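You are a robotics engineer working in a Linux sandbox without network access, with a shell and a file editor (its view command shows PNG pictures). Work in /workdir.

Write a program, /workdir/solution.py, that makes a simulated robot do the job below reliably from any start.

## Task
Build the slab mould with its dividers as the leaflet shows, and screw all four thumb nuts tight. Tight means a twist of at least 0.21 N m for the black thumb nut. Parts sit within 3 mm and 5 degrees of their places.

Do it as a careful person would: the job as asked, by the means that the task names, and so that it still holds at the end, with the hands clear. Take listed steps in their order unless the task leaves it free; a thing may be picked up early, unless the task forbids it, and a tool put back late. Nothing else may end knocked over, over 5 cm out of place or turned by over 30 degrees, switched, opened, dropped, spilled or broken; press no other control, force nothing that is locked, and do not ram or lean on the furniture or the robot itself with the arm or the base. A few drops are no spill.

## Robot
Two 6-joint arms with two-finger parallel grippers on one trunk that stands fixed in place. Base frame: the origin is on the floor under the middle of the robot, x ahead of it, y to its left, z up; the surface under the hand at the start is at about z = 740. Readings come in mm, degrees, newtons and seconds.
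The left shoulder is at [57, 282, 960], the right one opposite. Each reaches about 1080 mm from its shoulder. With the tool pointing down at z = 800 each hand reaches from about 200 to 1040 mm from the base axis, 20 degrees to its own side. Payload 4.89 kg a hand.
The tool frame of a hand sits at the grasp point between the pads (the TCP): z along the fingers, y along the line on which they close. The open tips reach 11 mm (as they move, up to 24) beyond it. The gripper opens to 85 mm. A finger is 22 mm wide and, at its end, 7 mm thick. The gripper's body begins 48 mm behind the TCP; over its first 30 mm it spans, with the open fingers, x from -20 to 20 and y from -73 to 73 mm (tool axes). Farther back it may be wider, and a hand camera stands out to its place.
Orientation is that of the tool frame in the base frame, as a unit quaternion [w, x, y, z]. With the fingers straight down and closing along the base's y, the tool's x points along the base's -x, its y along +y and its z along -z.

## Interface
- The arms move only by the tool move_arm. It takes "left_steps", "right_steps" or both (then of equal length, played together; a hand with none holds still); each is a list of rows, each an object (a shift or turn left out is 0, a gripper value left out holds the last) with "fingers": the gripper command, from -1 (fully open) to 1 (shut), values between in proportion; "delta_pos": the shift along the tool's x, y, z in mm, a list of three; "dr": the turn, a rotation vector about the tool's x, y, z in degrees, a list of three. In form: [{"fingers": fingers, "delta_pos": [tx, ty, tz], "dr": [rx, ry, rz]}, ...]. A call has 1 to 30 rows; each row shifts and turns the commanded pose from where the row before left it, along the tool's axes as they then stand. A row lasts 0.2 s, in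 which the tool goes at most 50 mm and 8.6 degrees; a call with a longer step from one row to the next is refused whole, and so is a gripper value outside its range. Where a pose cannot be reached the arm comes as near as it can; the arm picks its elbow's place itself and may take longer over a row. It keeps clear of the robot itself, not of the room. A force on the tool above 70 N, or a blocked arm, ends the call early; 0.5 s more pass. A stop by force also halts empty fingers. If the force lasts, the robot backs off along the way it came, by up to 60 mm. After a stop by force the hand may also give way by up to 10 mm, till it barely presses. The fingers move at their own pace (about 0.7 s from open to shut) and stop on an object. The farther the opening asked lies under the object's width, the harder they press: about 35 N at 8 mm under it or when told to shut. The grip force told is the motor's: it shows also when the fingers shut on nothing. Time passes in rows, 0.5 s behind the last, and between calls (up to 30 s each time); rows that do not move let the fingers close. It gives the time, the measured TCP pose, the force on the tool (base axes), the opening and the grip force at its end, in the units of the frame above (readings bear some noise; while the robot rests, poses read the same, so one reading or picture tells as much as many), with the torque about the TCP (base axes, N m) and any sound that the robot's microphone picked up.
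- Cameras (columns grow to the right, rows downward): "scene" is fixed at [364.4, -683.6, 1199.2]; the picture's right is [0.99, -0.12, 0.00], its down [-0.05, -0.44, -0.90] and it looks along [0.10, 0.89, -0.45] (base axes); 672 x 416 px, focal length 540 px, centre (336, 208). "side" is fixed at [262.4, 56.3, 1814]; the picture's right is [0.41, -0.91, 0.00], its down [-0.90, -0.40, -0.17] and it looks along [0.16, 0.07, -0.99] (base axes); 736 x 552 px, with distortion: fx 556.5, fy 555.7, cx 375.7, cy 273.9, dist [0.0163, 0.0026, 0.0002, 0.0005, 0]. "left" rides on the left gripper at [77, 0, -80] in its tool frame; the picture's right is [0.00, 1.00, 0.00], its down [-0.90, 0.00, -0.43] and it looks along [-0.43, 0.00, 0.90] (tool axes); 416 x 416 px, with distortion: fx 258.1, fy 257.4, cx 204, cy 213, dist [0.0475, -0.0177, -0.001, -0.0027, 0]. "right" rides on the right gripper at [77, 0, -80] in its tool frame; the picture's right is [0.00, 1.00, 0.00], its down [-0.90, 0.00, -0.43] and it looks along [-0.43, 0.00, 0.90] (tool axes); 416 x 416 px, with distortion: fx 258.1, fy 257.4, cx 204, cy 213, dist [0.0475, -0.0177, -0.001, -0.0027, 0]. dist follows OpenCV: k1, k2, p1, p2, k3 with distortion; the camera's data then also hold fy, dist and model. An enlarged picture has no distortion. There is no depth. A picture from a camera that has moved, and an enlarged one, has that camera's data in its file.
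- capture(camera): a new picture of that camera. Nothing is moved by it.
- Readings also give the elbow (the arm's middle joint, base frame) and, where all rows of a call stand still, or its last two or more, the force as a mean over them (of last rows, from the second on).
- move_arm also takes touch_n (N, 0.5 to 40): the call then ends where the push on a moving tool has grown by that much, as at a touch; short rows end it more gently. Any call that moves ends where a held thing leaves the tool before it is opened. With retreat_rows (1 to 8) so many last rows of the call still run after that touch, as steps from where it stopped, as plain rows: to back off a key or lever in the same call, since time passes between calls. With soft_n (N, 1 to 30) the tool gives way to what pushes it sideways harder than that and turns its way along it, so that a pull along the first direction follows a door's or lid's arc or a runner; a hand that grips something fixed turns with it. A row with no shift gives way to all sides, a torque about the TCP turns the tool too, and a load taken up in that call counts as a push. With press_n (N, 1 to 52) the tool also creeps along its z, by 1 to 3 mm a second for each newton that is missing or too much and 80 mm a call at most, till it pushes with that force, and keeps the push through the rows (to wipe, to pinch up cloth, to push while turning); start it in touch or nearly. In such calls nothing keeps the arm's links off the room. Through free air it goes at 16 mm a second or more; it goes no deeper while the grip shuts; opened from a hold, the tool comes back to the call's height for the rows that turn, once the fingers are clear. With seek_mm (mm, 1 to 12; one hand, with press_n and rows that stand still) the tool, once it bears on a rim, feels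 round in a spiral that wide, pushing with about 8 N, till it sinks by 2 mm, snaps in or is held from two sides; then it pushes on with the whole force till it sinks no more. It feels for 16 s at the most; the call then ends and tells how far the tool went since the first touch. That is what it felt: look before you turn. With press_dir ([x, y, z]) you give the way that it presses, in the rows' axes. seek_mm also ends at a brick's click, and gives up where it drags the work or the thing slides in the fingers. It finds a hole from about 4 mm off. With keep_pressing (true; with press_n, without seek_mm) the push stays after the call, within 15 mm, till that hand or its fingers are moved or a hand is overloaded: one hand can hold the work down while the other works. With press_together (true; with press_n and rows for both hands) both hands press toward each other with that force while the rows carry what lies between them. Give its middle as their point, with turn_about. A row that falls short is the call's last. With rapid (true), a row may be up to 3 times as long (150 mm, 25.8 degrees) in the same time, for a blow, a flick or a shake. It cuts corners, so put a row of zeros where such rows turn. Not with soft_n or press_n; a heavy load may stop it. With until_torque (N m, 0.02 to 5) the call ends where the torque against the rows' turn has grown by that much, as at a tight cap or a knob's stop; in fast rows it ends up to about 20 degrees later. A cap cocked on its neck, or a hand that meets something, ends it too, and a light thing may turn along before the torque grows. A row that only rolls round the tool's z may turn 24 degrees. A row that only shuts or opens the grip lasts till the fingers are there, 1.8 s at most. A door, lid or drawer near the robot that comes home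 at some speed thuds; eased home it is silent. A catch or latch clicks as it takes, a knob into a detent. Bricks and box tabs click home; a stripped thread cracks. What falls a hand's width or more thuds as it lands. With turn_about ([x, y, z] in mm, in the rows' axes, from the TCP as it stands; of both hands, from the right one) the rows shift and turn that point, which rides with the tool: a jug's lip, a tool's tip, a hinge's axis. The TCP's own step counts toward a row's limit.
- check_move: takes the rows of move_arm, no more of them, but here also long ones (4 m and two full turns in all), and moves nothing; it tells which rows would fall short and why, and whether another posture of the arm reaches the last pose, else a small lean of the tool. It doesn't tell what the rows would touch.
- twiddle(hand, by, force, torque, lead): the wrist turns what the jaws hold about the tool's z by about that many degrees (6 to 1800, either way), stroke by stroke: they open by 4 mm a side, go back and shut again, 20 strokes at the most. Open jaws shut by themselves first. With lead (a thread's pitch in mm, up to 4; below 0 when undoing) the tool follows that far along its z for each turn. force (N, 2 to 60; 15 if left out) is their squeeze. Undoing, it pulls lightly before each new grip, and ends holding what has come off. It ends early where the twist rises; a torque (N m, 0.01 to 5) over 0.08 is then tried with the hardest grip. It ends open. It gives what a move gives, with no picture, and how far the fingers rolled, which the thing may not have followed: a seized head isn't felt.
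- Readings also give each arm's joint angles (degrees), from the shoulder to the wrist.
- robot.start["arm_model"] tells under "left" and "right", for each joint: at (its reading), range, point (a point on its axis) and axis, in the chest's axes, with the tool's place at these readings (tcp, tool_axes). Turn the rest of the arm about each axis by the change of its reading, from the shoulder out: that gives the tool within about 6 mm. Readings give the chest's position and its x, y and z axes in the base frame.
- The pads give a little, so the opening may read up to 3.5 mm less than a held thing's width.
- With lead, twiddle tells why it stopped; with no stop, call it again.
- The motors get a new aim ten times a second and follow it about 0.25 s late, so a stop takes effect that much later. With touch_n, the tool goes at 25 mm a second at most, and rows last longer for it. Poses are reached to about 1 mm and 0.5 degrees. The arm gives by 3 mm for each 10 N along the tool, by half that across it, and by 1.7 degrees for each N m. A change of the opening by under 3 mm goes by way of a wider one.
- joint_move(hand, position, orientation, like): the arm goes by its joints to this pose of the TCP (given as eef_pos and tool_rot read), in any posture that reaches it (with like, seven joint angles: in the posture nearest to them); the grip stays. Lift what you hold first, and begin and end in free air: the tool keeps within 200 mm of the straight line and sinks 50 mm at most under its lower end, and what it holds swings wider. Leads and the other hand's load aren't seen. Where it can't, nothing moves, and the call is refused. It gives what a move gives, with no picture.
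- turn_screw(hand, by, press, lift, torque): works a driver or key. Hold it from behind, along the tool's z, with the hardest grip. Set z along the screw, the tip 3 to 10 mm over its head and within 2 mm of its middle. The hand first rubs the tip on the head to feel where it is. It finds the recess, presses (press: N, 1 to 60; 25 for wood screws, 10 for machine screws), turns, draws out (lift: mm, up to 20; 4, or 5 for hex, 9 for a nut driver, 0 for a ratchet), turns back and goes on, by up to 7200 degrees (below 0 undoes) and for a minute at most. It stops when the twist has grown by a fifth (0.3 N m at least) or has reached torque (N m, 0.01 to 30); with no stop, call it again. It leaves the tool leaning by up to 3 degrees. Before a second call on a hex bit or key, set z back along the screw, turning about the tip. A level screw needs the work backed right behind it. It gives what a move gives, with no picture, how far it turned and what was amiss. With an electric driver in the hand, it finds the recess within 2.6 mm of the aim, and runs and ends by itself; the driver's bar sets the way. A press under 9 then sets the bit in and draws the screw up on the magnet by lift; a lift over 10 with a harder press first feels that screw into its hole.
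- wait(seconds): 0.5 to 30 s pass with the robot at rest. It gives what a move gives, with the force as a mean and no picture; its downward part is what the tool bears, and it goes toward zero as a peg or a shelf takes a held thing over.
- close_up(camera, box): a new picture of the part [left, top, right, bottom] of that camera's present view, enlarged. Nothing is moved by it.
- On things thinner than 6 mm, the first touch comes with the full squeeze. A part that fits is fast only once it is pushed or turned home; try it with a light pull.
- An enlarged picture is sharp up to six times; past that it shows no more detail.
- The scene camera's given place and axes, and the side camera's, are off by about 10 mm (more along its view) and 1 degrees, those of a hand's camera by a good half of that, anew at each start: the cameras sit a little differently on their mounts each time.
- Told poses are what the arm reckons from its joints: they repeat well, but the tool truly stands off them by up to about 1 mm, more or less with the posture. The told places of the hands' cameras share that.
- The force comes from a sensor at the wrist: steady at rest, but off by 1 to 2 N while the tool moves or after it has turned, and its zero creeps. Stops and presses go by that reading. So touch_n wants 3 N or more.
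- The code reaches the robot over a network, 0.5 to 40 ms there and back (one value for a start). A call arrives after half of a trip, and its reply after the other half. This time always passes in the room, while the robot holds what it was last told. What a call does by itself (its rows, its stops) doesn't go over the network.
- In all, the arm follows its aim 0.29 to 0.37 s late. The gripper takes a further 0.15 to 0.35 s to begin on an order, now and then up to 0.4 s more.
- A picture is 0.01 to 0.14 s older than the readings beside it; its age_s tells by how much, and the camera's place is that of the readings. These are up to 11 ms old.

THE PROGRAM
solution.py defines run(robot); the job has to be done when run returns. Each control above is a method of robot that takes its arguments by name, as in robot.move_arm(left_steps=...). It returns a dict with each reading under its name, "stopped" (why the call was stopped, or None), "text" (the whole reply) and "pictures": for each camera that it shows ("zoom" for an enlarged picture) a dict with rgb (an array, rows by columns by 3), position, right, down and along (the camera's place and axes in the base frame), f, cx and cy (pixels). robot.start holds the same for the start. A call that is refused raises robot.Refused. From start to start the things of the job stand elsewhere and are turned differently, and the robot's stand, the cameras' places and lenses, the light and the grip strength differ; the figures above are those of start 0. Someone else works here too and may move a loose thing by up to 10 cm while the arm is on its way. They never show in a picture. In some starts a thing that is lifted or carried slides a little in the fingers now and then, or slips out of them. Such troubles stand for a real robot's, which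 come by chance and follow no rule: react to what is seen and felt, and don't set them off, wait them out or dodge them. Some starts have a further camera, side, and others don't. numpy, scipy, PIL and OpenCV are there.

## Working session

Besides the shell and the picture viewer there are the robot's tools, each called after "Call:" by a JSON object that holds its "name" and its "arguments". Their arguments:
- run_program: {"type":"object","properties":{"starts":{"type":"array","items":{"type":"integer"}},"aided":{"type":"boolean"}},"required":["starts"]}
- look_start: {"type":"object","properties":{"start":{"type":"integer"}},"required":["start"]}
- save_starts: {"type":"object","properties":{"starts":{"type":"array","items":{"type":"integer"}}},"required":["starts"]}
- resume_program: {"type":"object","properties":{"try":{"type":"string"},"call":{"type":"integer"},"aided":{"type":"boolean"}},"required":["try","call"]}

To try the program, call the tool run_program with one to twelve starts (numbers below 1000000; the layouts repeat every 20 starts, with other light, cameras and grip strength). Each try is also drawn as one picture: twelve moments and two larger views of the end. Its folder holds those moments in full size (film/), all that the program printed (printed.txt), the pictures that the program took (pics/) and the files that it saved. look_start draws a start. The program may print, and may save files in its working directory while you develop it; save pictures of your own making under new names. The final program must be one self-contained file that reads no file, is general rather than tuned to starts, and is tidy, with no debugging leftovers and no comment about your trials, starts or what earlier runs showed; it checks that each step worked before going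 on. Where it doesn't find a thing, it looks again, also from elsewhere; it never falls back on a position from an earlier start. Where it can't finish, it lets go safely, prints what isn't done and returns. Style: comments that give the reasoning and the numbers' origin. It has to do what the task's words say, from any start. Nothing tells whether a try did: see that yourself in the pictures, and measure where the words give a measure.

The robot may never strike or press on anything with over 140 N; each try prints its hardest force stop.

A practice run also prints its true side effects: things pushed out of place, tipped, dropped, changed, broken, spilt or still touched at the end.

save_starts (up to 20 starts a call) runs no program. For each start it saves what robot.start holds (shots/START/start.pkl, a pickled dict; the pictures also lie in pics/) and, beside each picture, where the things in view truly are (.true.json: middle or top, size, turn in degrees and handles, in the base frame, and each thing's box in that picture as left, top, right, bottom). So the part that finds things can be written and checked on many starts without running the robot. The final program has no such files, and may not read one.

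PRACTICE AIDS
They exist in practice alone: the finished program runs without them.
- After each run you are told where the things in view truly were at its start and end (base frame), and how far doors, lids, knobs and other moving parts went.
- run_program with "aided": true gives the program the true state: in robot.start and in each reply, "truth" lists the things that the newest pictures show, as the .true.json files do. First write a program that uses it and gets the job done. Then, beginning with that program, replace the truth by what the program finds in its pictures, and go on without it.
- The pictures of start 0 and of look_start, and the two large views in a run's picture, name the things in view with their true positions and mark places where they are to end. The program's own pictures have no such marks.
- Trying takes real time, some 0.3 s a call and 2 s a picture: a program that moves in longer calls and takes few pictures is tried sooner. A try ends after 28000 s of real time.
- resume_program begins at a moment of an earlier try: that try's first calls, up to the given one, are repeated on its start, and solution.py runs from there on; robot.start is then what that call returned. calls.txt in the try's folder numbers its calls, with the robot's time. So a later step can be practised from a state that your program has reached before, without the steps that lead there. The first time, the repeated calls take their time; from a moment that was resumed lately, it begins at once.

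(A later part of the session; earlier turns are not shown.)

```bash
cd /workdir; sed -n 1,400p src/f_job.py
```

```text
# ---------------------------------------------------------------------------- the job

def show(frame):  #DEV
    return "[%.2f %.2f %.2f | %.2f %.2f %.2f]" % (*frame[:3, 3], *angles(frame))  #DEV


def note(*words):  #DEV
    print(*words, flush=True)  #DEV


MAP_LOW, MAP_HIGH = (170.0, -680.0), (930.0, 840.0)     # the table as far as the arms reach
REACH = 870.0               # Hand.stretch up to which the arm still has room to move
CRAMPED = 280.0             # Hand.stretch under which a hand at the table meets the robot itself
# The leaflet's easel stands behind the base: its foot this far from the mould's middle, and
# reaching at most this far to either side. It leans back by 0.4 mm for each mm of height.
EASEL_FOOT, EASEL_SIDE, EASEL_LEAN = 127.0, 290.0, 0.4
EASEL_ROOM = 150.0          # what that leaves, with 30 mm to spare, at the height of a carried part
# The room's walls stand 360 mm behind the mould and 785 mm to its left. The wrist is 80 mm
# thick, and the left one stands out by 210 mm.
BACK_ROOM, LEFT_ROOM = 280.0, 570.0
SLIDE = 7.0                 # allowance for a part that has slid down in the fingers
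SITS_WITHIN = 2.5           # of its height: the 3 mm asked for, less the arm's step
TIGHT = 0.3                 # N m: the 0.21 asked for, and twice the torque reading's scatter
STROKE = 170.0              # twiddle turns the hand clockwise by up to this much from where it starts
ATTEMPTS = 9                # for one part


class Seat:
    """A place on the mould: the part's pose there, in the mould's frame, and what guides it in.

    A guide is (pose of a part that is there already, its kind, a point in that part's frame):
    the middle of a groove or slot. A stud is (pose of its tip, None, its middle).
    """

    def __init__(self, name, kind, place, guides=(), ledges=()):
        self.name, self.kind, self.place, self.guides = name, kind, place, guides
        # How far over its seat the part may catch on something, from the highest down.
        self.ledges = [z - (place[2, 3] - kind.height) for z in ledges]

    def poses(self):
        """A part without grooves fits either way round."""
        return [self.place] if self.kind.grooved else [self.place, self.place @ pose(yaw=180)]


def leaflet():
    """The seats, in one list for each step of the leaflet."""
    def stud(x, y):
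        return pose(x * STUD_X, y * STUD_Y, STUD_TOP), None, np.zeros(3)

    def guide(seat, point):
        local = apply(inv(seat.place), [*point, seat.place[2, 3]])
        return seat.place, seat.kind, local

    long_walls = [Seat(f"{name} long wall", LONG_WALL, pose(0, y * STUD_Y, WALL_TOP, 90 + 90 * y),
                       [stud(-1, y), stud(1, y)], [STUD_TOP, STUD_SHOULDER]) for y, name in ((-1, "far"), (1, "near"))]
    short_walls = [Seat(f"{name} short wall", SHORT_WALL, pose(x * SHORT_WALL_X, 0, WALL_TOP, 90 * x),
                        [guide(wall, (x * SHORT_WALL_X, y * (STUD_Y - 7.5))) for wall, y in zip(long_walls, (-1, 1))],
                        [WALL_TOP]) for x, name in ((-1, "right"), (1, "left"))]
    long_dividers = [Seat(f"{name} long divider", LONG_DIVIDER, pose(0, y * LONG_DIVIDER_Y, DIVIDER_TOP),
                          [guide(wall, (x * (SHORT_WALL_X - 5.5), y * LONG_DIVIDER_Y))
                           for wall, x in zip(short_walls, (-1, 1))],
                          [WALL_TOP]) for y, name in ((-1, "far"), (1, "near"))]
    # Chamfers guide the short dividers on all sides, so the studs place them well enough.
    near_studs = [stud(-1, 1), stud(1, 1)]
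    short_dividers = [Seat(f"short divider {k + 1}", SHORT_DIVIDER, pose(x, 0, DIVIDER_TOP, 90),
                           near_studs, [DIVIDER_TOP, WALL_TOP, DIVIDER_TOP / 2])
                      for k, x in enumerate(SHORT_DIVIDER_X)]
    batten_top = WALL_TOP + BATTEN.height
    battens = [Seat(f"{name} batten", BATTEN, pose(x * STUD_X, 0, batten_top, 90),
                    near_studs, [STUD_TOP, STUD_SHOULDER]) for x, name in ((-1, "right"), (1, "left"))]
    # The nuts go on from left to right, so that each arm can take those on its own side.
    nuts = [[Seat(f"{depth} {side} thumb nut", NUT, pose(x * STUD_X, y * STUD_Y, batten_top + NUT.height),
                  [stud(x, y)], [STUD_TOP])]
            for x, side in ((1, "left"), (-1, "right")) for y, depth in ((-1, "far"), (1, "near"))]
    return [long_walls, short_walls, long_dividers, short_dividers, battens, *nuts]


class Held:
    """A part in a hand, or under it: its pose in the hand's frame, and where it came from."""

    def __init__(self, hand, kind, place, gripped=False):
        self.hand, self.kind, self.origin = hand, kind, place
        self.in_hand = inv(hand.pose) @ place
        if gripped:     # the flat pads centre the part and set it square
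            yaw, pitch, _ = angles(self.in_hand)
            self.in_hand = pose(self.in_hand[0, 3], 0, self.in_hand[2, 3], 180 * round(yaw / 180), pitch)

    def sight(self, free, search):
        """The fit of the part's outline in a new picture, and its pose in the hand by that."""
        hand, outline = self.hand, self.kind.outline
        if self.kind is not NUT:
            # The camera sees the part from beside the fingers to a little behind itself. Of the
            # edges across the part, only those below the camera are taken.
            x = apply(self.in_hand, outline[:, :3])[:, 0] - hand.lens[0]
            seen = (x > -22) & (x < np.where(np.abs(outline[:, 4]) > 0.99, -hand.lens[0] - 16, 20))
            if self.kind.width < 10:
                # A sheet's side, seen at a glancing angle, can pass for its top: that edge is left out.
                seen &= outline[:, 4] * apply(inv(self.in_hand), hand.lens)[1] < self.kind.width / 2 + 0.3
            outline = outline[seen]
        view = hand.zoom(apply(hand.pose @ self.in_hand, outline[:, :3]), 8)
        frame = view.told @ inv(CAMERA_ON_HAND)     # a picture tells the hand's pose with more digits
        fit = Fit([view], frame @ self.in_hand, outline, self.kind, free, search)
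        note("  sight", show(inv(self.in_hand) @ inv(frame) @ fit.pose), f"{fit.along:.2f} {fit.across:.2f} g {getattr(fit, 'growth', 0):.2f}", "gap", hand.gap)  #DEV
        return fit, inv(frame) @ fit.pose

    def is_gripped(self):
        """Checks the grip by the opening and by eye, and takes the part's place between the pads from that."""
        if not self.kind.width - 3.5 < self.hand.gap < self.kind.width + 2:
            return False
        fit, in_hand = self.sight(SHIFT, 3)
        self.in_hand[1, 3] = in_hand[1, 3]
        return fit.across > 0.5

    def feet(self):
        return apply(self.in_hand, [(x * self.kind.length / 2, 0, -self.kind.height) for x in (-1, 1)])

    def loaded_end(self, force, torque):
        """Which end bears a push from below: 1 or -1 along the hand's x, 0 for both."""
        lever = -1000 * torque[1] / max(force[2], 1.0) - self.in_hand[0, 3]
        return int(np.sign(lever)) if abs(lever) > self.kind.length / 4 else 0

    def search(self, aim, force, end):
        """Poses of the hand that move a caught end round in rings, while the other end stays.

        A ring begins where a chamfer would push the part: along the sideways force.
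        """
        middle = pose(self.in_hand[0, 3])
        first = math.atan2(force[1], force[0])
        for radius in (1.0, 1.8, 2.6):
            for turn in first + np.linspace(0, 2 * math.pi, 8, endpoint=False):
                x, y = radius * math.cos(turn), radius * math.sin(turn)
                swing = math.degrees(end * y / self.kind.length)
                yield aim @ middle @ pose(x, y / 2 if end else y, 0, swing) @ inv(middle)


class Job:
    def __init__(self, robot):
        self.robot = robot
        self.left, self.right = Hand(robot, "left"), Hand(robot, "right")
        self.active = None
        self.mould = None
        self.home = None        # the mould's middle where it was first seen; the room is reckoned from it
        self.overview = []
        self.guesses = {}       # for each kind, where loose parts were seen
        self.steps = leaflet()
        self.done = []

    @property
    def table(self):
        return 740.0 if self.mould is None else self.mould[2, 3] - LINER_OVER_TABLE

    @property
    def clear(self):
        """The height of the TCP at which open fingers pass over all parts, nuts on the studs too."""
        return self.table + 145

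    def open_seats(self):
        return [seat for step in self.steps for seat in step if seat not in self.done]

    # ------------------------------------------------------------------------ getting about

    def other(self, hand):
        return self.left if hand is self.right else self.right

    def park(self, hand):
        y = min(520.0, (0.0 if self.home is None else self.home[1]) + LEFT_ROOM - 140) if hand is self.left else -520.0
        hand.travel(pose(420, y, 1040, yaw_of(hand.aim) if hand.held else 0), over=max(hand.aim[2, 3], 950))

    def use(self, hand):
        """Clears the other arm out of the way; calibrates this hand's camera at its first use."""
        if self.active is not hand:
            self.park(self.other(hand))
            self.active = hand
        if hand.liner_height is None:
            self.calibrate(hand)
        self.mould = at_height(self.mould, hand.liner_height)
        return hand

    def carry_height(self, held):
        """The TCP's height at which the part's foot passes 30 mm over the nuts on the studs."""
        return self.table + 130 + held.kind.height - held.in_hand[2, 3]

    def move(self, hand, goal, gap=None):
        """Takes a hand, and what it holds, over all parts to a pose, keeping in front of the easel."""
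        over = self.carry_height(hand.held) if hand.held else self.clear
        ends = hand.held.feet() if hand.held else np.array([(0, y, 0) for y in (-50, 50)])
        limit = self.home[0] + EASEL_ROOM
        stops = []
        if abs(yaw_of(goal) - yaw_of(hand.aim)) > 25:
            x, y, z = hand.aim[:3, 3]
            x = min(x, limit - np.linalg.norm(ends[:, :2], axis=1).max())
            stops = [pose(x, y, z, yaw_of(end)) for end in (hand.aim, goal)]
        if abs(goal[1, 3] - hand.aim[1, 3]) > 60:
            for end in [goal] if stops else [hand.aim, goal]:
                excess = apply(end, ends)[:, 0].max() - limit
                stops += [shifted(end, -excess)] if excess > 0 else []
        for stop in stops:
            hand.travel(at_height(stop, max(stop[2, 3], over)), over)
        hand.travel(goal, over, gap)

    def within_room(self, goal):
        """A viewing pose, drawn in as far as it takes to keep the hand off the easel and the walls."""
        x, y, z = goal[:3, 3] - (*self.home, self.table)
        excess = apply(goal, [0, 0, WRIST_HEIGHT])[0] - self.home[0] - BACK_ROOM
        if abs(y) < EASEL_SIDE + 80:
            excess = max(excess, x + 45 - EASEL_FOOT - EASEL_LEAN * z)
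        return shifted(goal, -max(excess, 0), -max(y + 50 - LEFT_ROOM, 0))

    # ------------------------------------------------------------------------ looking round

    def look_down(self, hand, x, y):
        """A picture from 420 mm over the table, above the easel; it covers some 320 by 600 mm."""
        goal = hand.over((x, y, self.table), 420, pitch=12)
        hand.travel(goal if self.home is None else self.within_room(goal), over=self.table + 210, gap=FULL_GAP)
        return hand.look()

    def find_mould(self, hand):
        """Finds the liner from high up, looking where it was last and then all over the table."""
        spots = [(540, 90), (420, -60), (420, 300), (660, 300), (660, -60)]
        if self.mould is not None:
            spots.insert(0, (self.mould[0, 3] + 10, self.mould[1, 3]))
        for x, y in spots:
            x = min(x, hand.axis[0] + math.sqrt(max(740 ** 2 - (y - hand.axis[1]) ** 2, 300 ** 2)))
            view = self.look_down(hand, x, y)
            guess = Plan([view], self.table + LINER_OVER_TABLE, MAP_LOW, MAP_HIGH, 2.0).liner()
            if guess is not None:
                fit = Fit([view], guess, LINER_OUTLINE, "liner", LEVEL, search=8, reach=5)
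                note("mould", fit)  #DEV
                self.mould = fit.pose if fit.sure() else guess
                self.home = self.mould[:2, 3] if self.home is None else self.home
                return
        raise Trouble("the mould base is not to be seen")

    def calibrate(self, hand):
        """Finds how the hand's camera really sits, from views of the liner at many poses.

        Heights tell the camera's lean, shifts its turn, yaws its place beside the fingers and
        pitches its place along them. The poses change little by little, so each view is foreseen well enough.
        """
        hand.mount = np.eye(4)
        self.find_mould(hand)
        turn = yaw_of(self.mould) - 90
        corners = [(x, y, 0) for x in (-107, 107) for y in (-78, 78)]
        sightings = []
        for yaw, pitch, height, aside in ((0, 0, 400, 0), (0, 0, 220, 0), (0, -20, 240, 0), (30, 10, 260, 0),
                                          (80, 0, 230, 0), (80, 0, 380, 0), (0, 14, 300, -120), (0, 14, 300, 120),
                                          (-80, 0, 380, 0), (-80, 0, 230, 0)):
            ahead = height * math.tan(math.radians(14 - 0.9 * pitch))
            goal = hand.over(self.mould[:3, 3], height, turn + yaw, pitch, ahead, aside)
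            excess = max(0.0, hand.stretch(goal) - 820)     # a stretched arm looks from nearer itself
            goal[:2, 3] -= excess * (goal[:2, 3] - hand.axis[:2]) / np.linalg.norm(goal[:2, 3] - hand.axis[:2])
            hand.travel(goal, over=self.clear)
            rough = Fit([hand.look()], self.mould, LINER_OUTLINE, "liner", LEVEL_AND_HEIGHT, search=12, reach=7)
            views = [hand.zoom(apply(rough.pose, corner), 30) for corner in corners]
            fit = Fit(views, rough.pose, LINER_OUTLINE, "liner", range(6), reach=3)
            for view, rows, spots in fit.matches:
                sightings.append((view.told, rows, apply(inv(view.camera), spots)))
            hand.mount, self.mould, miss = solve_mount(sightings, hand.mount, self.mould)
        note("calib", show(hand.mount), show(self.mould), f"{miss:.3f}")  #DEV
        if miss > 0.5:
            raise Trouble(f"the {hand.side} camera's views of the liner do not agree")
        hand.liner_height = self.mould[2, 3]

    def survey(self):
        """Pictures of the whole table, in two rows, each hand taking its own side."""
        views = []
        for hand in (self.right, self.left) if self.active is self.right else (self.left, self.right):
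            self.use(hand)
            near_y, far_y = self.home[1] + np.array((150, 400) if hand is self.left else (-160, -400))
            for x, y in ((650, near_y), (400, near_y), (400, far_y), (650, far_y)):
                views.append(self.look_down(hand, x, y))
        self.overview, self.guesses = views, {}

    def on_liner(self, kind, points):
        """Whether points lie where a wall may stand on the liner, between the seats of the walls."""
        local = np.abs(apply(inv(self.mould), points))
        return kind.grooved & (local[..., 0] < kind.length / 2 + 18) & (local[..., 1] < 70)

    def at_rest(self, kind, place):
        """The pose, at the height at which a loose part's top is at that spot."""
        return at_height(place, self.table + kind.rest + LINER_OVER_TABLE * self.on_liner(kind, place[:3, 3]))

    def loose_parts(self, plan, kind, allowed=True):
        """(score, pose) of the parts of a kind that a plan shows, other than those fitted; the best first."""
        local = np.abs(apply(inv(self.mould), plan.points))
        off_mould = (local[..., 0] > BASE_SIZE[0] / 2 + 4) | (local[..., 1] > BASE_SIZE[1] / 2 + 8)
        # The table's rim is of the long walls' wood; other parts may lie over it.
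        table = plan.table(0 if kind is LONG_WALL else 24)
        found = []
        for score, place in plan.find(kind, (table & off_mould | self.on_liner(kind, plan.points)) & allowed):
            behind, aside = place[:2, 3] - self.home
            on_easel = behind > EASEL_FOOT and abs(aside) < 170
            if behind < BACK_ROOM and abs(aside) < LEFT_ROOM + 30 and not on_easel:
                found.append((score, place))
        return found

    def guesses_for(self, kind):
        """Where the overview shows parts of a kind, in the order in which they are to be taken."""
        if kind not in self.guesses:
            plan = Plan(self.overview, self.table + kind.rest, MAP_LOW, MAP_HIGH, 2.0)
            found = self.loose_parts(plan, kind, ~plan.leaflet())
            note("guesses", kind.name, [(round(s, 2), *np.round(p[:2, 3]).tolist()) for s, p in found])  #DEV
            count = sum(seat.kind is kind for seat in self.open_seats())
            places = [place for _, place in found]
            # Nuts go from left to right; other parts from the outside in, which makes room for the next.
            likely = sorted(places[:count], key=lambda p: -p[1, 3] if kind is NUT else -apart(p, self.mould))
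            self.guesses[kind] = likely + places[count:count + 1]
        return self.guesses[kind]

    def find_part(self, seats, hand=None):
        """A hand and the exact pose of a loose part for these seats; that pose becomes the first guess.

        If no guess holds, all the table is looked at again.
        """
        kind = seats[0].kind
        for again in (False, True):
            if again or not self.overview:
                self.survey()
            guesses = self.guesses_for(kind)
            while guesses:
                place = self.inspect(self.use(hand or self.choose_hand(guesses[0], seats)), kind, guesses.pop(0))
                if place is not None:
                    guesses.insert(0, place)
                    return self.active, place
        raise Trouble(f"no loose {kind.name} is to be seen")

    def inspect(self, hand, kind, guess):
        """Looks straight down on a part. Its exact pose, or None if none stands thereabouts."""
        height = {LONG_WALL: 290, NUT: 210}.get(kind, 250)
        for _ in range(3):
            guess = self.at_rest(kind, guess)
            yaw, pitch = (0, 0) if kind is NUT else (wrap(yaw_of(guess), 180), 18)
            goal = hand.over(guess[:3, 3], height, yaw, pitch)
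            if hand.stretch(goal) > REACH - 30:
                goal = hand.over(guess[:3, 3], height, yaw, 0, ahead=0.35 * height)
            self.move(hand, self.within_room(goal), gap=FULL_GAP)
            plan = Plan([hand.look()], guess[2, 3], guess[:2, 3] - 260, guess[:2, 3] + 260, 1.5)
            found = [(score - apart(place, guess) / 150, place) for score, place in self.loose_parts(plan, kind)
                     if score > 0.35]
            if not found:
                return None
            place = self.at_rest(kind, max(found, key=lambda item: item[0])[1])
            note("inspect", kind.name, show(guess), "->", show(place))  #DEV
            if apart(place, guess) < 15 and (kind is NUT or abs(wrap(yaw_of(place) - yaw, 180)) < 8):
                break
            guess = place
        if kind is NUT:
            views, free = [hand.zoom(place[:3, 3], 25)], SHIFT
        else:
            halves = [[(0, 0, 0), (x * kind.length / 2, 0, 0)] for x in (-1, 1)]
            views, free = [hand.zoom(apply(place, half), kind.width / 2 + 8) for half in halves], LEVEL_AND_HEIGHT
        fits = [Fit(views, place @ pose(yaw=turn), kind.outline, kind, free, search=5)
                for turn in ((0, 180) if kind.grooved else (0,))]
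        note("  fits", *fits)  #DEV
        best = max(fits, key=lambda fit: fit.along + fit.across)
        return self.at_rest(kind, best.pose) if best.sure() else None

    # ------------------------------------------------------------------------ picking up

    def choose_hand(self, guess, seats):
        """The hand that has to stretch least for a part and the nearest of its seats."""
        def stretch(hand):
            if hand.stretch(guess) < CRAMPED:
                return REACH
            return max(hand.stretch(guess), min(hand.stretch(self.mould @ seat.place) for seat in seats))

        # A change of hands takes time, so the one at work goes on while it has room to spare.
        if stretch(self.active) < REACH - 90:
            return self.active
        return min((self.left, self.right), key=stretch)

    def room(self, grip, gap):
        """How far the gripper, at a pose and opening, stays from the mould as it stands by now."""
        points = apply(inv(self.mould) @ grip, gripper_outline(gap))
        boxes = [(np.eye(4), BASE_SIZE)] + [(seat.place, (seat.kind.length, seat.kind.width)) for seat in self.done]
        boxes += [(pose(x * STUD_X, y * STUD_Y, STUD_TOP), (8, 8)) for x in (-1, 1) for y in (-1, 1)]
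        room = math.inf
        for top, size in boxes:
            local = apply(inv(top), points)
            outside = np.maximum(np.abs(local[local[:, 2] < 1.5, :2]) - np.array(size) / 2, 0)
            room = np.linalg.norm(outside, axis=1).min(initial=room)
        return room

    def ways(self, hand, kind, place, seats):
        """The ways to take a part to a seat, as (the hand's pose on the part, seat, the part's pose in it).

        The best come first: those that grip the middle, where the part's weight cannot turn it
        in the fingers, and that roll the wrist least.
        """
        z = TIP_REACH - kind.grip_depth
        if kind is NUT:
            grips = [pose(0, 0, z, yaw) for yaw in (0, 45, -45, 90, -90)]
        else:
            # A short wall may stand so near the mould that its middle cannot be reached. These
            # shifts keep an end or a groove under the camera.
            shifts = (0, -11, -23, 35, 47) if kind is SHORT_WALL else (0,)
            grips = [pose(yaw=turn) @ pose(shift, 0, z) for shift in shifts for turn in (0, 180)]
        ways = []
        for grip, (order, seat) in itertools.product(grips, enumerate(seats)):
            # A nut goes on its stud with the hand wound back by half a stroke, whatever its grip.
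```

```bash
cd /workdir; sed -n 400,750p src/f_job.py
```

```text
            # A nut goes on its stud with the hand wound back by half a stroke, whatever its grip.
            wound_back = pose(*apply(self.mould, seat.place[:3, 3]), STROKE / 2 - yaw_of(grip))
            for target in [inv(self.mould) @ wound_back] if kind is NUT else seat.poses():
                ends = place @ grip, self.mould @ target @ grip
                if all(hand.can_roll_to(end) and hand.stretch(end) < REACH and self.room(end, kind.opening) > 3
                       for end in ends):
                    cost = 30 * abs(grip[0, 3]) + 100 * order + sum(abs(yaw_of(end)) for end in ends)
                    ways.append((cost, (grip, seat, target)))
        return [way for _, way in sorted(ways, key=lambda item: item[0])]

    def choose_way(self, hand, kind, place, seats, skip=0):
        """The best way that the arm can really go, after passing over `skip` of them; or None."""
        ways = self.ways(hand, kind, place, seats)
        skip %= max(len(ways), 1)
        for grip, seat, target in ways[skip:] + ways[:skip]:
            ends = place @ grip, self.mould @ target @ grip
            if hand.can_go(*[stop for end in ends for stop in (raised(end, 120), end, raised(end, 120))]):
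                return grip, seat, target
        return None

    def draw_away(self, hand, batten):
        """Slides a batten 22 mm away from the mould, with the fingertips on its top."""
        note("== draw away")  #DEV
        away = -np.sign(apply(inv(batten), self.mould[:3, 3])[1]) * batten[:2, 1]
        self.move(hand, pose(*batten[:2, 3], self.clear, wrap(yaw_of(batten) + 90, 180)), gap=40)
        hand.feel_down(batten[2, 3] + TIP_REACH + 8, 5, touch=8)
        if hand.feel_down(batten[2, 3] + TIP_REACH - 6, 1.5) and hand.pose[2, 3] < batten[2, 3] + TIP_REACH + 3:
            pressed = raised(hand.aim, -3)      # some 6 N
            hand.follow([pressed] + hand.line(pressed, shifted(pressed, *22 * away), speed=4))
        hand.go(raised(hand.aim, 20))

    def stand_on_liner(self, hand, kind, place):
        """Stands a wall on the liner, along the mould; gives its pose there."""
        note("== flip")  #DEV
        way = self.choose_way(hand, kind, place, [Seat("liner", kind, pose(0, 0, kind.height, yaw)) for yaw in (0, 180)])
        if way is None:
            raise Trouble(f"neither hand finds a way to take the {kind.name}")
        grip, _, target = way
        return self.set_down(self.pick(hand, kind, place, grip), self.mould @ target)

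    def pick(self, hand, kind, place, grip):
        """Comes down to a part, makes sure that it is still there, and takes it."""
        lookout = raised(place @ grip @ pose(min(0, -kind.landmark - hand.lens[0])), kind.grip_depth + 12)
        self.move(hand, at_height(lookout, self.clear), gap=kind.opening)
        if hand.feel(lookout, 5, touch=8):
            raise Trouble(f"the hand met something on its way to the {kind.name}")
        hand.go(lookout)
        fit, _ = Held(hand, kind, place).sight(SHIFT if kind is NUT else LEVEL, 5)
        if not fit.sure() or kind is NUT and apart(fit.pose, place) > 2:
            raise Trouble(f"the {kind.name} is no longer where it was seen")
        # A nut is now seen at a slant, less exactly than before.
        return self.grasp(hand, kind, place if kind is NUT else fit.pose, grip)

    def grasp(self, hand, kind, place, grip):
        """Grips the part that is just under the hand, and lifts it."""
        goal = place @ grip
        above = raised(goal, kind.grip_depth + 12)
        hand.go(above)
        hand.align(above, np.array([[-30, 0, -TIP_REACH], [30, 0, -TIP_REACH]]), 0.5)
        if hand.feel_down(goal[2, 3], 4, touch=6):
            raise Trouble(f"the fingers met something on their way to the {kind.name}")
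        hand.open_to(0)
        held = Held(hand, kind, place, gripped=True)
        if not held.is_gripped():
            hand.open_to(kind.opening)
            raise Trouble(f"the fingers missed the {kind.name}")
        note("  in hand", show(held.in_hand))  #DEV
        hand.held = held
        self.lift(held)
        return held

    def lift(self, held):
        """Slowly while the part may still rub on what it stands in, then up to the height for carrying."""
        hand = held.hand
        if not hand.follow(hand.line(hand.aim, raised(hand.aim, 24), 6, eased=False), still=0):
            raise Trouble(f"lifting the {held.kind.name} was stopped: {hand.reply['stopped']}")
        hand.go(at_height(hand.aim, self.carry_height(held)), speed=30)

    def release(self, held):
        hand = held.hand
        hand.open_to(held.kind.opening)
        hand.held = None
        hand.go(raised(hand.aim, held.kind.grip_depth + 10), speed=15)

    def set_down(self, held, place):
        """Stands the held part on a place, by feel, and lets go; gives its pose there."""
        hand = held.hand
        goal = place @ inv(held.in_hand)
        self.move(hand, at_height(goal, self.carry_height(held)))
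        if not hand.feel(raised(goal, 30), 5, touch=6):
            hand.align(raised(goal, 30), held.feet(), 0.4)
        hand.feel_down(goal[2, 3] - 4, 2.0)
        standing = hand.pose @ held.in_hand
        self.release(held)
        return pose(*standing[:2, 3], place[2, 3], yaw_of(standing))

    # ------------------------------------------------------------------------ fitting in

    def sight_guides(self, held, seat, target, search):
        """Corrects the mould's pose by a seat's guides, as the holding hand's camera sees them.

        False if one of them is not within `search` mm of where it should be.
        """
        hand = held.hand
        level = self.mould @ target @ inv(held.in_hand)
        yaw = yaw_of(level)
        heading = pose(*level[:3, 3], yaw)
        # The held part hides a strip below the camera, so the hand stands off toward the middle.
        side = 1 if apply(inv(heading), self.mould[:3, 3])[1] < 0 else -1
        aside = 0 if held.kind is NUT else side * (22 + 1.3 * held.kind.width)
        expected, seen = [], []
        for frame, kind, point in seat.guides:
            frame = self.mould @ frame
            spot = apply(frame, point)
            height = self.carry_height(held) + 85 - spot[2]
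            # As nearly from above as the arm's reach and the easel allow.
            least = 0 if held.kind is NUT else np.clip(apply(inv(heading), spot)[0] + 77, 10, 0.25 * height)
            for ahead in np.arange(least, 0.6 * height, 5):
                goal = hand.over(spot, height, yaw, 0, ahead, aside)
                if hand.stretch(goal) < REACH and apply(goal, held.feet())[:, 0].max() < self.home[0] + EASEL_ROOM:
                    break
            self.move(hand, goal)
            view = hand.zoom(spot, 20 + search)
            if kind is None:
                found = find_stud(view, frame, search)
            else:
                fit = Fit([view], frame, near(kind.outline, point, 22), kind, SHIFT, search)
                note("  guide", fit)  #DEV
                found = apply(fit.pose, point) if fit.sure(0.4) else None
            if found is None:
                return False
            note("  guide off", np.round((found - spot) @ heading[:3, :3], 2))  #DEV
            expected.append(spot)
            seen.append(found)
        expected, seen = np.array(expected), np.array(seen)
        turn = 0.0
        if len(seen) == 2:
            (ex, ey, _), (sx, sy, _) = expected[1] - expected[0], seen[1] - seen[0]
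            turn = wrap(math.degrees(math.atan2(sy, sx) - math.atan2(ey, ex)))
            note("  span", round(math.hypot(sx, sy) - math.hypot(ex, ey), 2), "turn", round(turn, 2))  #DEV
            if abs(math.hypot(sx, sy) - math.hypot(ex, ey)) > 3:    # more than the parts' play
                return False
        self.mould = pose(*seen.mean(axis=0), turn) @ pose(*-expected.mean(axis=0)) @ self.mould
        return True

    def locate_seat(self, held, seat, target):
        """Where the held part has to go."""
        if not self.sight_guides(held, seat, target, 5.5):
            # Someone may have moved the mould. The free hand has the better view of it.
            before = self.mould
            self.find_mould(self.use(self.other(held.hand)))
            moved = apart(before, self.mould) > 10 or abs(wrap(yaw_of(before) - yaw_of(self.mould))) > 4
            note("  refound", moved, show(inv(before) @ self.mould))  #DEV
            self.mould = self.mould if moved else before
            self.use(held.hand)
            # If it has not been moved, feeling for the seat will do even without its guides.
            if not self.sight_guides(held, seat, target, 12) and moved:
                raise Trouble(f"the seat of the {seat.name} is not to be seen")
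        return self.mould @ target

    def line_up(self, held, seat, goal):
        """Holds the part exactly over its seat, clear of the highest ledge, and takes the load there as zero."""
        hand, start = held.hand, raised(goal, seat.ledges[0] + SLIDE + 5)
        self.move(hand, start)
        hand.tare()
        hand.align(start, held.feet(), 0.35)
        hand.tare()

    def insert(self, held, seat, place):
        """Lowers the part into its seat by feel. True if it went all the way."""
        hand, ledges = held.hand, list(seat.ledges)
        goal = place @ inv(held.in_hand)
        self.line_up(held, seat, goal)
        aim = at_height(goal, hand.aim[2, 3])
        caught_at, caught_end, search, push = math.inf, 0, None, 0.0
        seated = min(SLIDE + 2, ledges[-1] - 3)
        for _ in range(90):
            force, torque = hand.load()
            height = hand.pose[2, 3] - goal[2, 3]
            note("  down", show(inv(goal) @ hand.pose), np.round(force, 1), np.round(torque, 2))  #DEV
            # A push at one end shows in the torque as well. The readings scatter by 0.5 N, and a
            # batten tips in the fingers at 2.4 N, so a light push counts if it is read twice.
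            before, push = push, max(force[2], (force[2] + 2000 * abs(torque[1]) / held.kind.length) / 2)
            caught = push > 2.2 or min(push, before) > 1.2
            if caught and height < seated:
                return True
            if max(np.linalg.norm(force[:2]), abs(torque[2]) / 0.1) > (3.0 if caught else 1.4):
                # It rubs: give way by what the arm's springiness has stored.
                aim = aim @ pose(*np.clip(0.3 * force[:2], -0.9, 0.9), 0, np.clip(1.7 * torque[2], -0.4, 0.4))
            elif caught:
                end = held.loaded_end(force, torque)
                if height < caught_at - 2.5 or end not in (0, caught_end):
                    caught_at, caught_end, search = height, end, held.search(aim, force, end)
                    note("  search", end)  #DEV
                # It slides on the ledge under a light push, and sinks where it fits.
                z = aim[2, 3] + (push > 4.5)
                if (aim := next(search, None)) is None:
                    return False
                aim = at_height(aim, z)
            elif any(-4 < height - ledge < SLIDE + 6 for ledge in ledges):
                # Near a ledge it goes step by step, since a touch on the move pushes too hard.
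                aim = raised(aim, -1 if push > 1.2 else -2)
            else:
                stop = max([ledge + SLIDE + 3 for ledge in ledges if ledge < height] + [-5])
                touched = hand.feel_down(goal[2, 3] + stop, 2.5, 5)
                aim, height = hand.aim, hand.pose[2, 3] - goal[2, 3]
                if stop < 0 and height < seated:
                    note("  seated", touched, show(inv(goal) @ hand.pose))  #DEV
                    return True
                if touched:
                    ledges.append(height)
            hand.follow([aim], still=3)
        return False

    def press_home(self, hand, kind, place):
        """Presses on the middle of a part's top with one fingertip; gives how high that stands over its seat."""
        hand.open_to(0)
        above = pose(*place[:2, 3], hand.aim[2, 3], yaw_of(hand.aim)) @ pose(0, 3.5)    # a tip is 7 mm thick
        hand.go(above)
        hand.feel_down(place[2, 3] + TIP_REACH - 6, 1.5, touch=8)
        high = hand.pose[2, 3] - TIP_REACH - place[2, 3]
        note("  placed", round(high, 2))  #DEV
        hand.go(above, gap=kind.opening)
        return high

    def fit_part(self, held, grip, seat, target):
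        """Puts the held part into its seat, and makes sure that it sits."""
        hand, kind, origin = held.hand, held.kind, held.origin
        for _ in range(2):
            place = self.locate_seat(held, seat, target)
            if not self.insert(held, seat, place):
                self.lift(held)
                continue
            self.release(held)
            high = self.press_home(hand, kind, place)
            if abs(high) < SITS_WITHIN:
                return
            if high < 0:
                raise GiveUp(f"the {seat.name} is not in its seat")
            held = self.grasp(hand, kind, raised(place, high), grip)
            held.origin = origin
        raise Trouble(f"the {seat.name} does not go in")

    def fit_nut(self, held, seat, target):
        """Sets the held nut on its stud and turns it down till it is tight."""
        hand, thread = held.hand, seat.ledges[0] - 1    # the stud's chamfer enters without turning
        goal = self.locate_seat(held, seat, target) @ inv(held.in_hand)
        self.line_up(held, seat, goal)
        touched = hand.feel_down(goal[2, 3] + 2, 1.0)
        note("  nut down", touched, show(inv(goal) @ hand.pose))  #DEV
        if not touched or not -3 < hand.pose[2, 3] - goal[2, 3] - thread < SLIDE + 1:
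            raise Trouble(f"the {seat.name} does not meet its stud")
        hand.held, sunk = None, 0.0
        # Two strokes start the thread; then the fingers take hold at their full depth again.
        for by in [2 * STROKE] + [1800] * 7:
            rolled, tight = hand.twiddle(by, TIGHT)
            sunk += THREAD_PITCH * rolled / 360
            note("  twiddled", rolled, tight, show(inv(goal) @ hand.pose), "gap", hand.gap)  #DEV
            if hand.gap < NUT.width:
                break
            if tight and sunk > thread - 2:
                hand.go(raised(hand.aim, NUT.grip_depth + 10), speed=15)
                return
            hand.go(raised(goal, max(thread - sunk, 0)))
        raise GiveUp(f"the {seat.name} does not run down its thread and come tight")

    # ------------------------------------------------------------------------ the order of work

    def attempt(self, seats, number):
        """Tries to fill one of the seats. False if it only made a part ready for the next attempt."""
        kind = seats[0].kind
        skip = number // 2      # what has failed twice is not tried a third time in the same way
        hand, place = self.find_part(seats)
        way = self.choose_way(hand, kind, place, seats, skip)
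        if way is None and self.ways(self.other(hand), kind, place, seats):
            hand, place = self.find_part(seats, self.other(hand))
            way = self.choose_way(hand, kind, place, seats, skip)
        if way is None:
            if kind is BATTEN:      # it lies too near the mould for the fingers
                self.draw_away(hand, place)
            elif kind.grooved:      # the wrist cannot turn its grooves inward in one go
                self.guesses[kind][0] = self.stand_on_liner(hand, kind, place)
            else:
                self.guesses[kind].pop(0)
                raise Trouble(f"neither hand finds a way to take the {kind.name}")
            return False
        grip, seat, target = way
        note("==", seat.name, hand.side, "t", hand.reply["time"], "grip", show(grip))  #DEV
        held = self.pick(hand, kind, place, grip)
        if kind is NUT:
            self.fit_nut(held, seat, target)
        else:
            self.fit_part(held, grip, seat, target)
        self.guesses[kind].pop(0)
        self.done.append(seat)
        return True

    def free_hands(self):
        """Puts back what a hand still holds, and raises the hands clear."""
        for hand in (self.left, self.right):
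            if hand.held is not None:
                self.use(hand)
                self.lift(hand.held)
                self.set_down(hand.held, hand.held.origin)
            if hand.aim[2, 3] < self.clear - 2:
                hand.go(at_height(hand.aim, self.clear), speed=20)

    def fill(self, seats):
        for number in range(ATTEMPTS):
            try:
                self.free_hands()
                if self.attempt(seats, number):
                    return
            except (Trouble, self.robot.Refused) as trouble:
                print("Trying again:", trouble)
                note("!! failure:", trouble)  #DEV
        raise GiveUp(f"no {seats[0].kind.name} went in at {ATTEMPTS} attempts")

    def work(self):
        for step in self.steps:
            while seats := [seat for seat in step if seat not in self.done]:
                self.fill(seats)
        self.free_hands()
        self.park(self.active)

    def let_go(self):
        """Ends with empty hands: a part that cannot be put back is lowered till it bears on something."""
        try:
            self.free_hands()
        except (Trouble, self.robot.Refused):
            for hand in (self.left, self.right):
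                if hand.held is not None:
                    held, hand.held = hand.held, None
                    hand.feel_down(self.table + TIP_REACH + 2, 3)
                    hand.open_to(held.kind.opening)
                    hand.follow(hand.line(hand.aim, at_height(hand.aim, self.clear), 20))


def run(robot):
    job = Job(robot)
    try:
        job.work()
    except (Trouble, GiveUp, robot.Refused) as reason:
        print("Stopped:", reason)
    finally:
        job.let_go()
        left_over = [seat.name for seat in job.open_seats()]
        print("Not done: " + ", ".join(left_over) if left_over else "The mould is built and its four nuts are tight.")
```

```bash
cd /workdir; python3 dev/layouts.py; cat dev/layouts.py; cat dev/x_drop.py; cat dev/x_zone.py; cat dev/off_state.py; cat dev/stats.py
```

```text
 0 base 525,164/89 | LW 553,572/15 437,464/0 | SW 438,408/-4 477,352/6 | B 355,190/-89 295,257/89 | N 640,-114 306,79 337,-116 | D 478,-245..-65/0
 1 base 614,119/-86 | LW 512,518/0 504,617/14 | SW 455,421/9 566,354/-12 | B 421,232/89 364,222/-86 | N 706,-93 363,-163 437,-38 | D 528,-285..-106/6
 2 base 633,91/81 | LW 697,396/-1 712,520/-9 | SW 612,304/4 465,449/70 | B 469,195/86 411,236/89 | N 450,-150 426,-88 428,-7 | D 648,-301..-122/-7
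 3 base 533,97/-80 | LW 534,489/14 487,411/-3 | SW 543,348/-11 488,290/0 | B 374,157/-90 306,173/-82 | N 329,-87 337,-342 384,-173 | D 532,-306..-127/-3
 4 base 596,69/87 | LW 556,412/-2 567,356/-2 | SW 559,304/-9 517,253/0 | B 436,120/-84 342,181/83 | N 362,31 382,-57 413,301 | D 515,-297..-117/2
 5 base 597,137/84 | LW 568,576/-24 517,450/4 | SW 545,393/-5 580,329/7 | B 438,161/-90 373,155/-85 | N 422,-7 706,-61 366,-193 | D 526,-262..-82/4
 6 base 535,30/83 | LW 431,459/17 599,370/-1 | SW 550,311/11 562,226/2 | B 358,213/81 286,86/87 | N 357,-84 408,-263 428,247 | D 536,-367..-189/-9
 7 base 470,131/-83 | LW 407,518/-5 413,459/0 | SW 493,383/2 452,316/-2 | B 313,316/86 241,227/85 | N 322,-124 325,-201 311,72 | D 517,-256..-77/-6
 8 base 511,65/-90 | LW 507,533/9 493,443/9 | SW 485,356/-7 492,283/-15 | B 369,188/87 300,170/80 | N 311,-35 273,-136 343,-118 | D 491,-321..-141/-3
 9 base 560,-21/-89 | LW 519,428/-1 562,273/19 | SW 603,369/10 497,174/-4 | B 376,39/-90 303,55/-82 | N 372,-123 427,-234 314,-164 | D 548,-440..-260/0
10 base 590,181/-85 | LW 513,555/-1 537,478/-16 | SW 495,657/-39 606,386/-2 | B 414,197/86 351,278/89 | N 341,-24 327,109 480,-18 | D 614,-191..-11/1
11 base 561,107/86 | LW 487,445/-2 554,382/-8 | SW 502,290/-1 407,536/7 | B 372,166/81 295,144/81 | N 367,368 353,-52 408,-55 | D 458,-325..-156/-19
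12 base 558,74/-85 | LW 441,479/-3 450,405/12 | SW 455,555/-9 488,332/4 | B 373,100/-82 312,165/-90 | N 303,-19 290,-146 331,-292 | D 549,-341..-162/-6
13 base 522,97/89 | LW 531,569/-36 557,428/-4 | SW 549,345/10 516,283/-8 | B 355,115/82 287,308/-88 | N 345,-175 316,-36 385,284 | D 527,-276..-98/9
14 base 476,135/-89 | LW 432,565/-12 397,466/5 | SW 350,379/0 469,332/6 | B 314,174/87 261,227/88 | N 276,-4 306,-167 225,89 | D 461,-283..-106/-11
15 base 466,32/85 | LW 400,370/-5 477,452/-2 | SW 463,285/8 460,222/6 | B 318,109/-90 254,123/83 | N 232,-144 565,-213 259,-212 | D 406,-391..-212/-7
16 base 556,24/86 | LW 486,414/-2 458,361/0 | SW 573,266/5 504,216/8 | B 375,18/-90 302,123/83 | N 277,-30 296,-175 408,-165 | D 547,-389..-211/-7
17 base 510,138/87 | LW 414,603/-50 392,457/-1 | SW 439,387/4 455,324/-3 | B 336,236/-87 264,281/-84 | N 304,-159 311,54 240,-21 | D 490,-289..-110/-4
18 base 481,147/-85 | LW 496,499/-4 512,609/-5 | SW 313,360/4 544,369/10 | B 311,207/-90 264,207/-89 | N 270,34 291,-129 216,139 | D 419,-238..-64/-14
19 base 497,-2/82 | LW 481,417/-23 449,305/-2 | SW 390,252/-8 449,187/3 | B 327,40/-89 277,76/-87 | N 221,219 342,-153 298,-222 | D 451,-427..-271/-30
import json,glob
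import numpy as np
def layout(s):
    things=[]
    for g in glob.glob(f'/workdir/shots/{s}/pics/*.true.json'):
        for t in json.load(open(g))['things']:
            if not any(t['name']==u['name'] and t['centre']==u['centre'] for u in things): things.append(t)
    return things
def long_yaw(t):
    return (t['yaw'] + (90 if t['size'][1]>t['size'][0] else 0)+90)%180-90
if __name__=='__main__':
  for s in range(20):
    T=layout(s); b=[t for t in T if t['name']=='mould base'][0]
    out=f"{s:2d} base {b['centre'][0]:.0f},{b['centre'][1]:.0f}/{long_yaw(b):.0f}"
    for n,k in (('long mould wall','LW'),('short mould wall','SW'),('dark batten','B'),('black thumb nut','N')):
        out+=f" | {k} "+" ".join(f"{t['centre'][0]:.0f},{t['centre'][1]:.0f}"+(f"/{long_yaw(t):.0f}" if k!='N' else '') for t in T if t['name']==n)
    d=[t for t in T if 'divider' in t['name']]
    out+=f" | D {d[0]['centre'][0]:.0f},{min(t['centre'][1] for t in d):.0f}..{max(t['centre'][1] for t in d):.0f}/{long_yaw(d[0]):.0f}"
    print(out)
import random
job.use(job.left); job.survey()
plan = [(s[0].kind, s) for s in job.steps[:6]]
for kind, seats in plan:
    n = 4 if kind is NUT else len(seats)
    guesses = list(job.guesses_for(kind))[:n]
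    for g in guesses:
        try:
            hand = job.use(job.left if g[1,3] > job.home[1] - 30 else job.right)
            place = job.inspect(hand, kind, g)
            if place is None: note("DROP none", kind.name); continue
            if abs(wrap(yaw_of(place))) > 90: grip = pose(0,0,TIP_REACH-kind.grip_depth,180)
            else: grip = pose(0,0,TIP_REACH-kind.grip_depth)
            if kind is LONG_WALL: grip = grip @ pose(-15)
            if kind is LONG_DIVIDER: grip = grip @ pose(-15)
            if job.room(place@grip, kind.opening) < 3 or not hand.can_go(place@grip): continue
            h = random.choice((40, 80, 125))
            job.carry_height = lambda held: place[2,3] + grip[2,3] + h
            held = job.pick(hand, kind, place, grip)
            hand.open_to(kind.width + 3.5); hand.held = None
            hand.follow([], still=5)
            hand.travel(hand.over(place[:3,3], 280, 0, 18), over=job.clear, gap=85)
            r = robot.close_up(camera=hand.side, box=[0,0,416,416])
            c = [t for t in r["truth"] if t["name"] == _NAMES.get(kind.name, kind.name)]
            t = min(c, key=lambda t: np.linalg.norm(np.array(t["centre"][:2]) - place[:2,3])) if c else None
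            note("DROP", kind.name, h, "call", robot.n, t and (np.round(np.array(t["centre"]) - place[:3,3] + (0,0,kind.height/2)), "yaw", round(wrap(t["yaw"]-yaw_of(place),90)), "tilt", t["tilt"], t["foot_top_z"]), hand.reply.get("sound"))
        except Trouble as e:
            note("DROP trouble", kind.name, e)
            job.active.held = None
            job.active.go(at_height(job.active.aim, job.clear))
job.park(job.left); job.park(job.right)
for hand in (job.right,):
    hand.go(pose(450,-300,900))
    for y in (-570,-520,-470,-420,-370,-320,-270,-220,-170):
        row=[]
        for x in (230,260,290,320,350):
            ok=""
            for yaw in (0,90,-90):
                ok+="y" if hand.can_go(pose(x,y,885,yaw),pose(x,y,770,yaw)) else "-"
            for pitch in (15,30):
                ok+="p" if hand.can_go(pose(x,y,885,0,pitch),pose(x,y,770,0,pitch)) else "."
            row.append(ok)
        note(y,row)
    for p in (pose(316,-370,770),pose(260,-420,770),pose(230,-220,770)):
        note(robot.check_move(right_steps=hand._rows([at_height(p,885),p]))["text"])
    job.park(hand)
# hand-over poses
for y in (330,0,-260):
  for giver,taker in ((job.left,job.right),(job.right,job.left)):
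    part=pose(450,y,940,0,0,-45*taker.outward)
    t=part@pose(0,0,-8)
    for dx in (-55,55):
        g=part@pose(dx,0,-22.5,0,0,90*taker.outward)@pose(0,0,16)
        job.park(taker)
        a=giver.can_go(pose(450,y,1000),g)
        if not a: note("giver no",y,giver.side,dx); continue
        giver.go(pose(450,y,1000),g,gap=45)
        path=taker.line(taker.aim,t@pose(0,0,110),400)[::3]+[t@pose(0,0,110),t@pose(0,0,50),t@pose(0,0,25),t]
        note(y,giver.side,dx,show(g),show(t),robot.check_move(**{taker.side+"_steps":taker._rows(path)})["text"][:400],len(path))
        if y==0 and giver is job.left:
            try:
                taker.go(t@pose(0,0,110),gap=40); taker.go(t,speed=15)
                note("there",show(taker.pose),show(giver.pose),taker.force); robot.capture(camera="scene"); taker.look(); giver.look()
            except Trouble as e: note(e)
            taker.go(t@pose(0,0,110)); taker.go(at_height(pose(450,y+300*taker.outward),1050))
    giver.go(pose(450,y,1000)); job.park(giver)
import pickle, glob, sys, numpy as np
src = "".join(open(f).read() for f in sorted(glob.glob("/workdir/src/[a-z]_*.py")))
exec(src, globals())
def load_state(path):
    st = pickle.load(open(path, "rb"))
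    views = []
    for d in st["overview"]:
        v = View.__new__(View); v.__dict__.update(d); v.rgb = v.rgb.astype(np.float32); views.append(v)
    return st, views
import json
from PIL import Image
def states(run):
    return sorted(glob.glob(f'/workdir/runs/{run}/state_*.pkl'), key=lambda s:int(s.split('_')[-1][:-4]))
def zooms(run):
    return sorted(glob.glob(f'/workdir/runs/{run}/pics/*_zoom.json'), key=lambda s:int(s.split('/')[-1].split('_')[0]))
def load_view(f, mount, gains=None):
    j=json.load(open(f)); j['rgb']=np.array(Image.open(f[:-4]+'png').convert('RGB'))
    g=white_balance(j['rgb'], np.ones(3)) if gains is None else gains
    return View(j, mount, g)
def img(plan): return np.rot90(np.nan_to_num(plan.rgb).clip(0,255).astype(np.uint8))[:, ::-1]
import glob,re,sys
import numpy as np
num=lambda s:[float(x) for x in re.findall(r'-?\d+\.?\d*(?:e-?\d+)?',s)]
for d in sorted(glob.glob('/workdir/runs/'+sys.argv[1])):
    print('##',d.split('/')[-1])
    blocks=re.split(r'\n== ',open(d+'/log.txt').read())[1:]
    for b in blocks:
        L=b.split('\n'); name=L[0].split(' t ')[0]
        if len(sys.argv)>2 and not re.search(sys.argv[2],name): continue
        if 'grip' not in L[0]: print('  ',name); continue
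        s=[num(l) for l in L if l.startswith('  sight')]
        sign=-1 if abs(num(L[0].split('grip')[1])[3])>90 else 1
        seat=[num(l)[:4] for l in L if l.startswith('  seated')]
        pl=[num(l)[:4] for l in L if l.startswith('  placed')]
        downs=[l for l in L if l.startswith('  down')]
        if not seat and downs: seat=[num(downs[-1])[:4]]
        print('  %-28s t%5.0f'%(name,num(L[0].split(' t ')[1])[0]),'x:',' '.join('%5.2f'%(sign*k[0]) for k in s[:4]),'| n',len(downs),'srch',sum(l.startswith('  search') for l in L),'seat',seat[-1:] ,'placed',pl[-1:], 'SLID' if 'TRUE slid' in b else '', 'FAIL' if '!! fail' in b else '')
```

```bash
cd /workdir; grep -H "TRUE new place" runs/02[04]_*/log.txt | awk -F: '{split($1,a,"/"); print a[2], $2}' | cut -c1-140 | awk '{k=$1; n[k]++; if (n[k]<=5) print}' | head -70; echo; sed -n '/== far long wall/,/placed/p' runs/024_start20/log.txt | head -60
```

```text
020_start1 !!TRUE new place short mould wall [570.0, 339.0, 747.0] yaw 94.0 tilt 90 call 454 t 584.0
020_start3 !!TRUE new place dark batten [353.0, 157.0, 747.0] yaw -1.0 tilt 0 call 1311 t 1783.7
020_start8 !!TRUE new place dark batten [317.0, 226.0, 747.0] yaw -11.0 tilt 0 call 627 t 819.0
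020_start8 !!TRUE new place dark batten [347.0, 189.0, 747.0] yaw -3.0 tilt 0 call 687 t 911.1
024_start22 !!TRUE new place short divider [637.0, 278.0, 742.0] yaw -10.0 tilt 90 call 682 t 1012.1
024_start30 !!TRUE new place long divider [420.0, -522.0, 1008.0] yaw -85.0 tilt 0 call 444 t 659.0
024_start30 !!TRUE new place short divider [421.0, -521.0, 1005.0] yaw 5.0 tilt 0 call 498 t 752.4
024_start30 !!TRUE new place short divider [420.0, -521.0, 1011.0] yaw 4.0 tilt 1 call 536 t 820.9
024_start30 !!TRUE new place short divider [420.0, -522.0, 999.0] yaw 4.0 tilt 1 call 1925 t 3064.4
024_start32 !!TRUE new place black thumb nut [460.0, 282.0, 749.0] yaw -73.0 tilt 0 call 911 t 1520.0
024_start33 !!TRUE new place short mould wall [502.0, 98.0, 764.0] yaw -11.0 tilt 90 call 354 t 506.5
024_start36 !!TRUE new place dark batten [333.0, 210.0, 747.0] yaw -8.0 tilt 0 call 691 t 1025.1

== far long wall left t 158.0 grip [0.00 0.00 -8.00 | 0.00 0.00 0.00]
  sight [-1.12 -0.91 0.00 | -0.03 0.00 -0.00] 1.00 1.00 g -0.10 gap 27.8
  align 0 0.31
  sight [-3.00 0.07 0.00 | 0.00 0.00 -0.00] 0.00 1.00 g -0.08 gap 20.0
  in hand [-0.01 0.07 6.41 | 0.00 0.05 0.00]
  TRUE in hand [ -0.2  -0.5 -16.2   0. ] zext 46.0 call 162
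   stud score 0.87 contrast 0.96 spread 2.1
  guide off [0.1 0.5 0. ]
   stud score 0.80 contrast 0.87 spread 1.7
  guide off [0.1 0.3 0. ]
  span 0.0 turn -0.04
  align 3 0.40
  down [0.16 0.02 79.49 | -0.15 0.05 -0.00] [0. 0. 0.] [0. 0. 0.]
  down [0.36 0.22 77.48 | -0.15 0.05 -0.00] [-0.1 -0.8  0.4] [ 0.11 -0.02 -0.01]
  down [0.36 0.02 75.88 | -0.15 0.05 -0.00] [-0.3 -0.7  0.6] [ 0.09 -0.04 -0.01]
  down [-0.04 0.01 73.39 | -0.15 0.05 -0.00] [-0.2 -0.6  0.7] [ 0.09 -0.05  0.  ]
  down [-0.14 -0.09 71.99 | -0.15 0.05 -0.00] [-0.5 -0.4  0.3] [ 0.06 -0.07  0.  ]
  down [0.15 0.02 69.29 | -0.15 0.05 -0.00] [-0.3 -0.8  1. ] [ 0.11 -0.05  0.  ]
  down [0.46 -0.17 67.78 | -0.15 0.05 -0.00] [-0.5 -0.7  0.7] [ 0.09 -0.06  0.  ]
  down [0.26 -0.28 66.39 | -0.15 -0.27 0.00] [-0.1  0.1  1.9] [ 0.07 -0.18  0.06]
  down [0.35 0.02 64.68 | -0.15 0.05 -0.00] [0.1 0.1 0.8] [0.08 0.01 0.06]
  down [0.34 0.12 62.98 | -0.15 -0.11 0.00] [-0.3  0.2  0.9] [ 0.05 -0.05  0.06]
  down [0.44 0.03 60.58 | -0.15 0.05 -0.00] [ 0.3 -0.2  0.8] [0.07 0.04 0.05]
  down [0.44 0.23 58.98 | -0.15 0.05 -0.00] [ 0.  -0.8  0.9] [0.14 0.   0.02]
  down [0.44 0.23 56.48 | -0.15 0.05 -0.00] [-0.6 -0.5  0.9] [ 0.09 -0.08  0.02]
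  down [0.74 0.03 54.88 | -0.15 -0.11 0.00] [-0.2 -0.4  1.3] [ 0.1  -0.04  0.03]
  down [0.34 -0.08 53.88 | -0.15 -0.35 0.09] [-0.5 -0.5  2.9] [ 0.06 -0.2   0.05]
  search 0
  down [-0.86 0.10 53.89 | -0.15 -0.35 0.09] [ 0.4 -0.1  2.3] [ 0.13 -0.23  0.06]
  search 1
  down [-0.16 -0.09 54.09 | 0.01 -0.27 0.17] [-1.8  0.8  2.4] [ 0.21 -0.22  0.1 ]
  down [-0.16 -0.09 54.09 | -0.15 -0.27 0.17] [-1.7  0.9  2.3] [ 0.21 -0.23  0.1 ]
  down [-0.06 0.01 53.99 | -0.15 -0.27 0.00] [-0.9 -0.1  2.1] [ 0.13 -0.26  0.06]
  down [-1.16 -0.21 53.59 | -0.15 -0.27 0.00] [ 1.7 -0.2  2. ] [ 0.15 -0.14  0.07]
  down [-1.16 -0.21 53.59 | -0.15 -0.27 0.00] [ 1.9 -0.2  2.1] [ 0.17 -0.12  0.08]
  down [-1.16 -0.21 53.59 | -0.15 -0.27 0.00] [1.8 0.  2.3] [ 0.17 -0.15  0.07]
  down [-1.15 -0.31 53.59 | -0.15 -0.27 0.33] [0.2 2.8 2.8] [ 0.29 -0.13  0.1 ]
  down [-0.66 -0.20 53.99 | -0.15 -0.03 0.08] [-1.5  1.5  2. ] [ 0.18 -0.13  0.09]
  down [0.64 -0.17 53.98 | -0.15 -0.03 0.08] [-1.9  2.3  1.9] [ 0.08 -0.15  0.1 ]
  down [0.54 -0.17 53.78 | -0.15 -0.19 0.08] [-0.5 -0.4  1.7] [ 0.09 -0.06 -0.02]
  down [-0.47 0.40 53.29 | -0.15 -0.03 0.08] [-0.8 -0.4  1.1] [ 0.05 -0.12 -0.02]
  down [-0.57 0.50 51.39 | -0.15 -0.03 0.08] [-0.6 -0.5  0.4] [ 0.07 -0.08 -0.01]
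  down [-0.57 0.40 49.99 | -0.15 -0.03 0.08] [-0.4 -0.2  0.3] [ 0.03 -0.04  0.  ]
stopped: stopped in row 22 (left hand): the force on the tool changed by as much as was asked; the commanded pose now lies on the row's line, as far along as the tool got
  seated True [-0.41 0.01 -0.01 | 0.01 0.29 0.08]
stopped: stopped in row 12 (left hand): the force on the tool changed by as much as was asked; the commanded pose now lies on the row's line, as far along as the tool got
  placed -0.33
```

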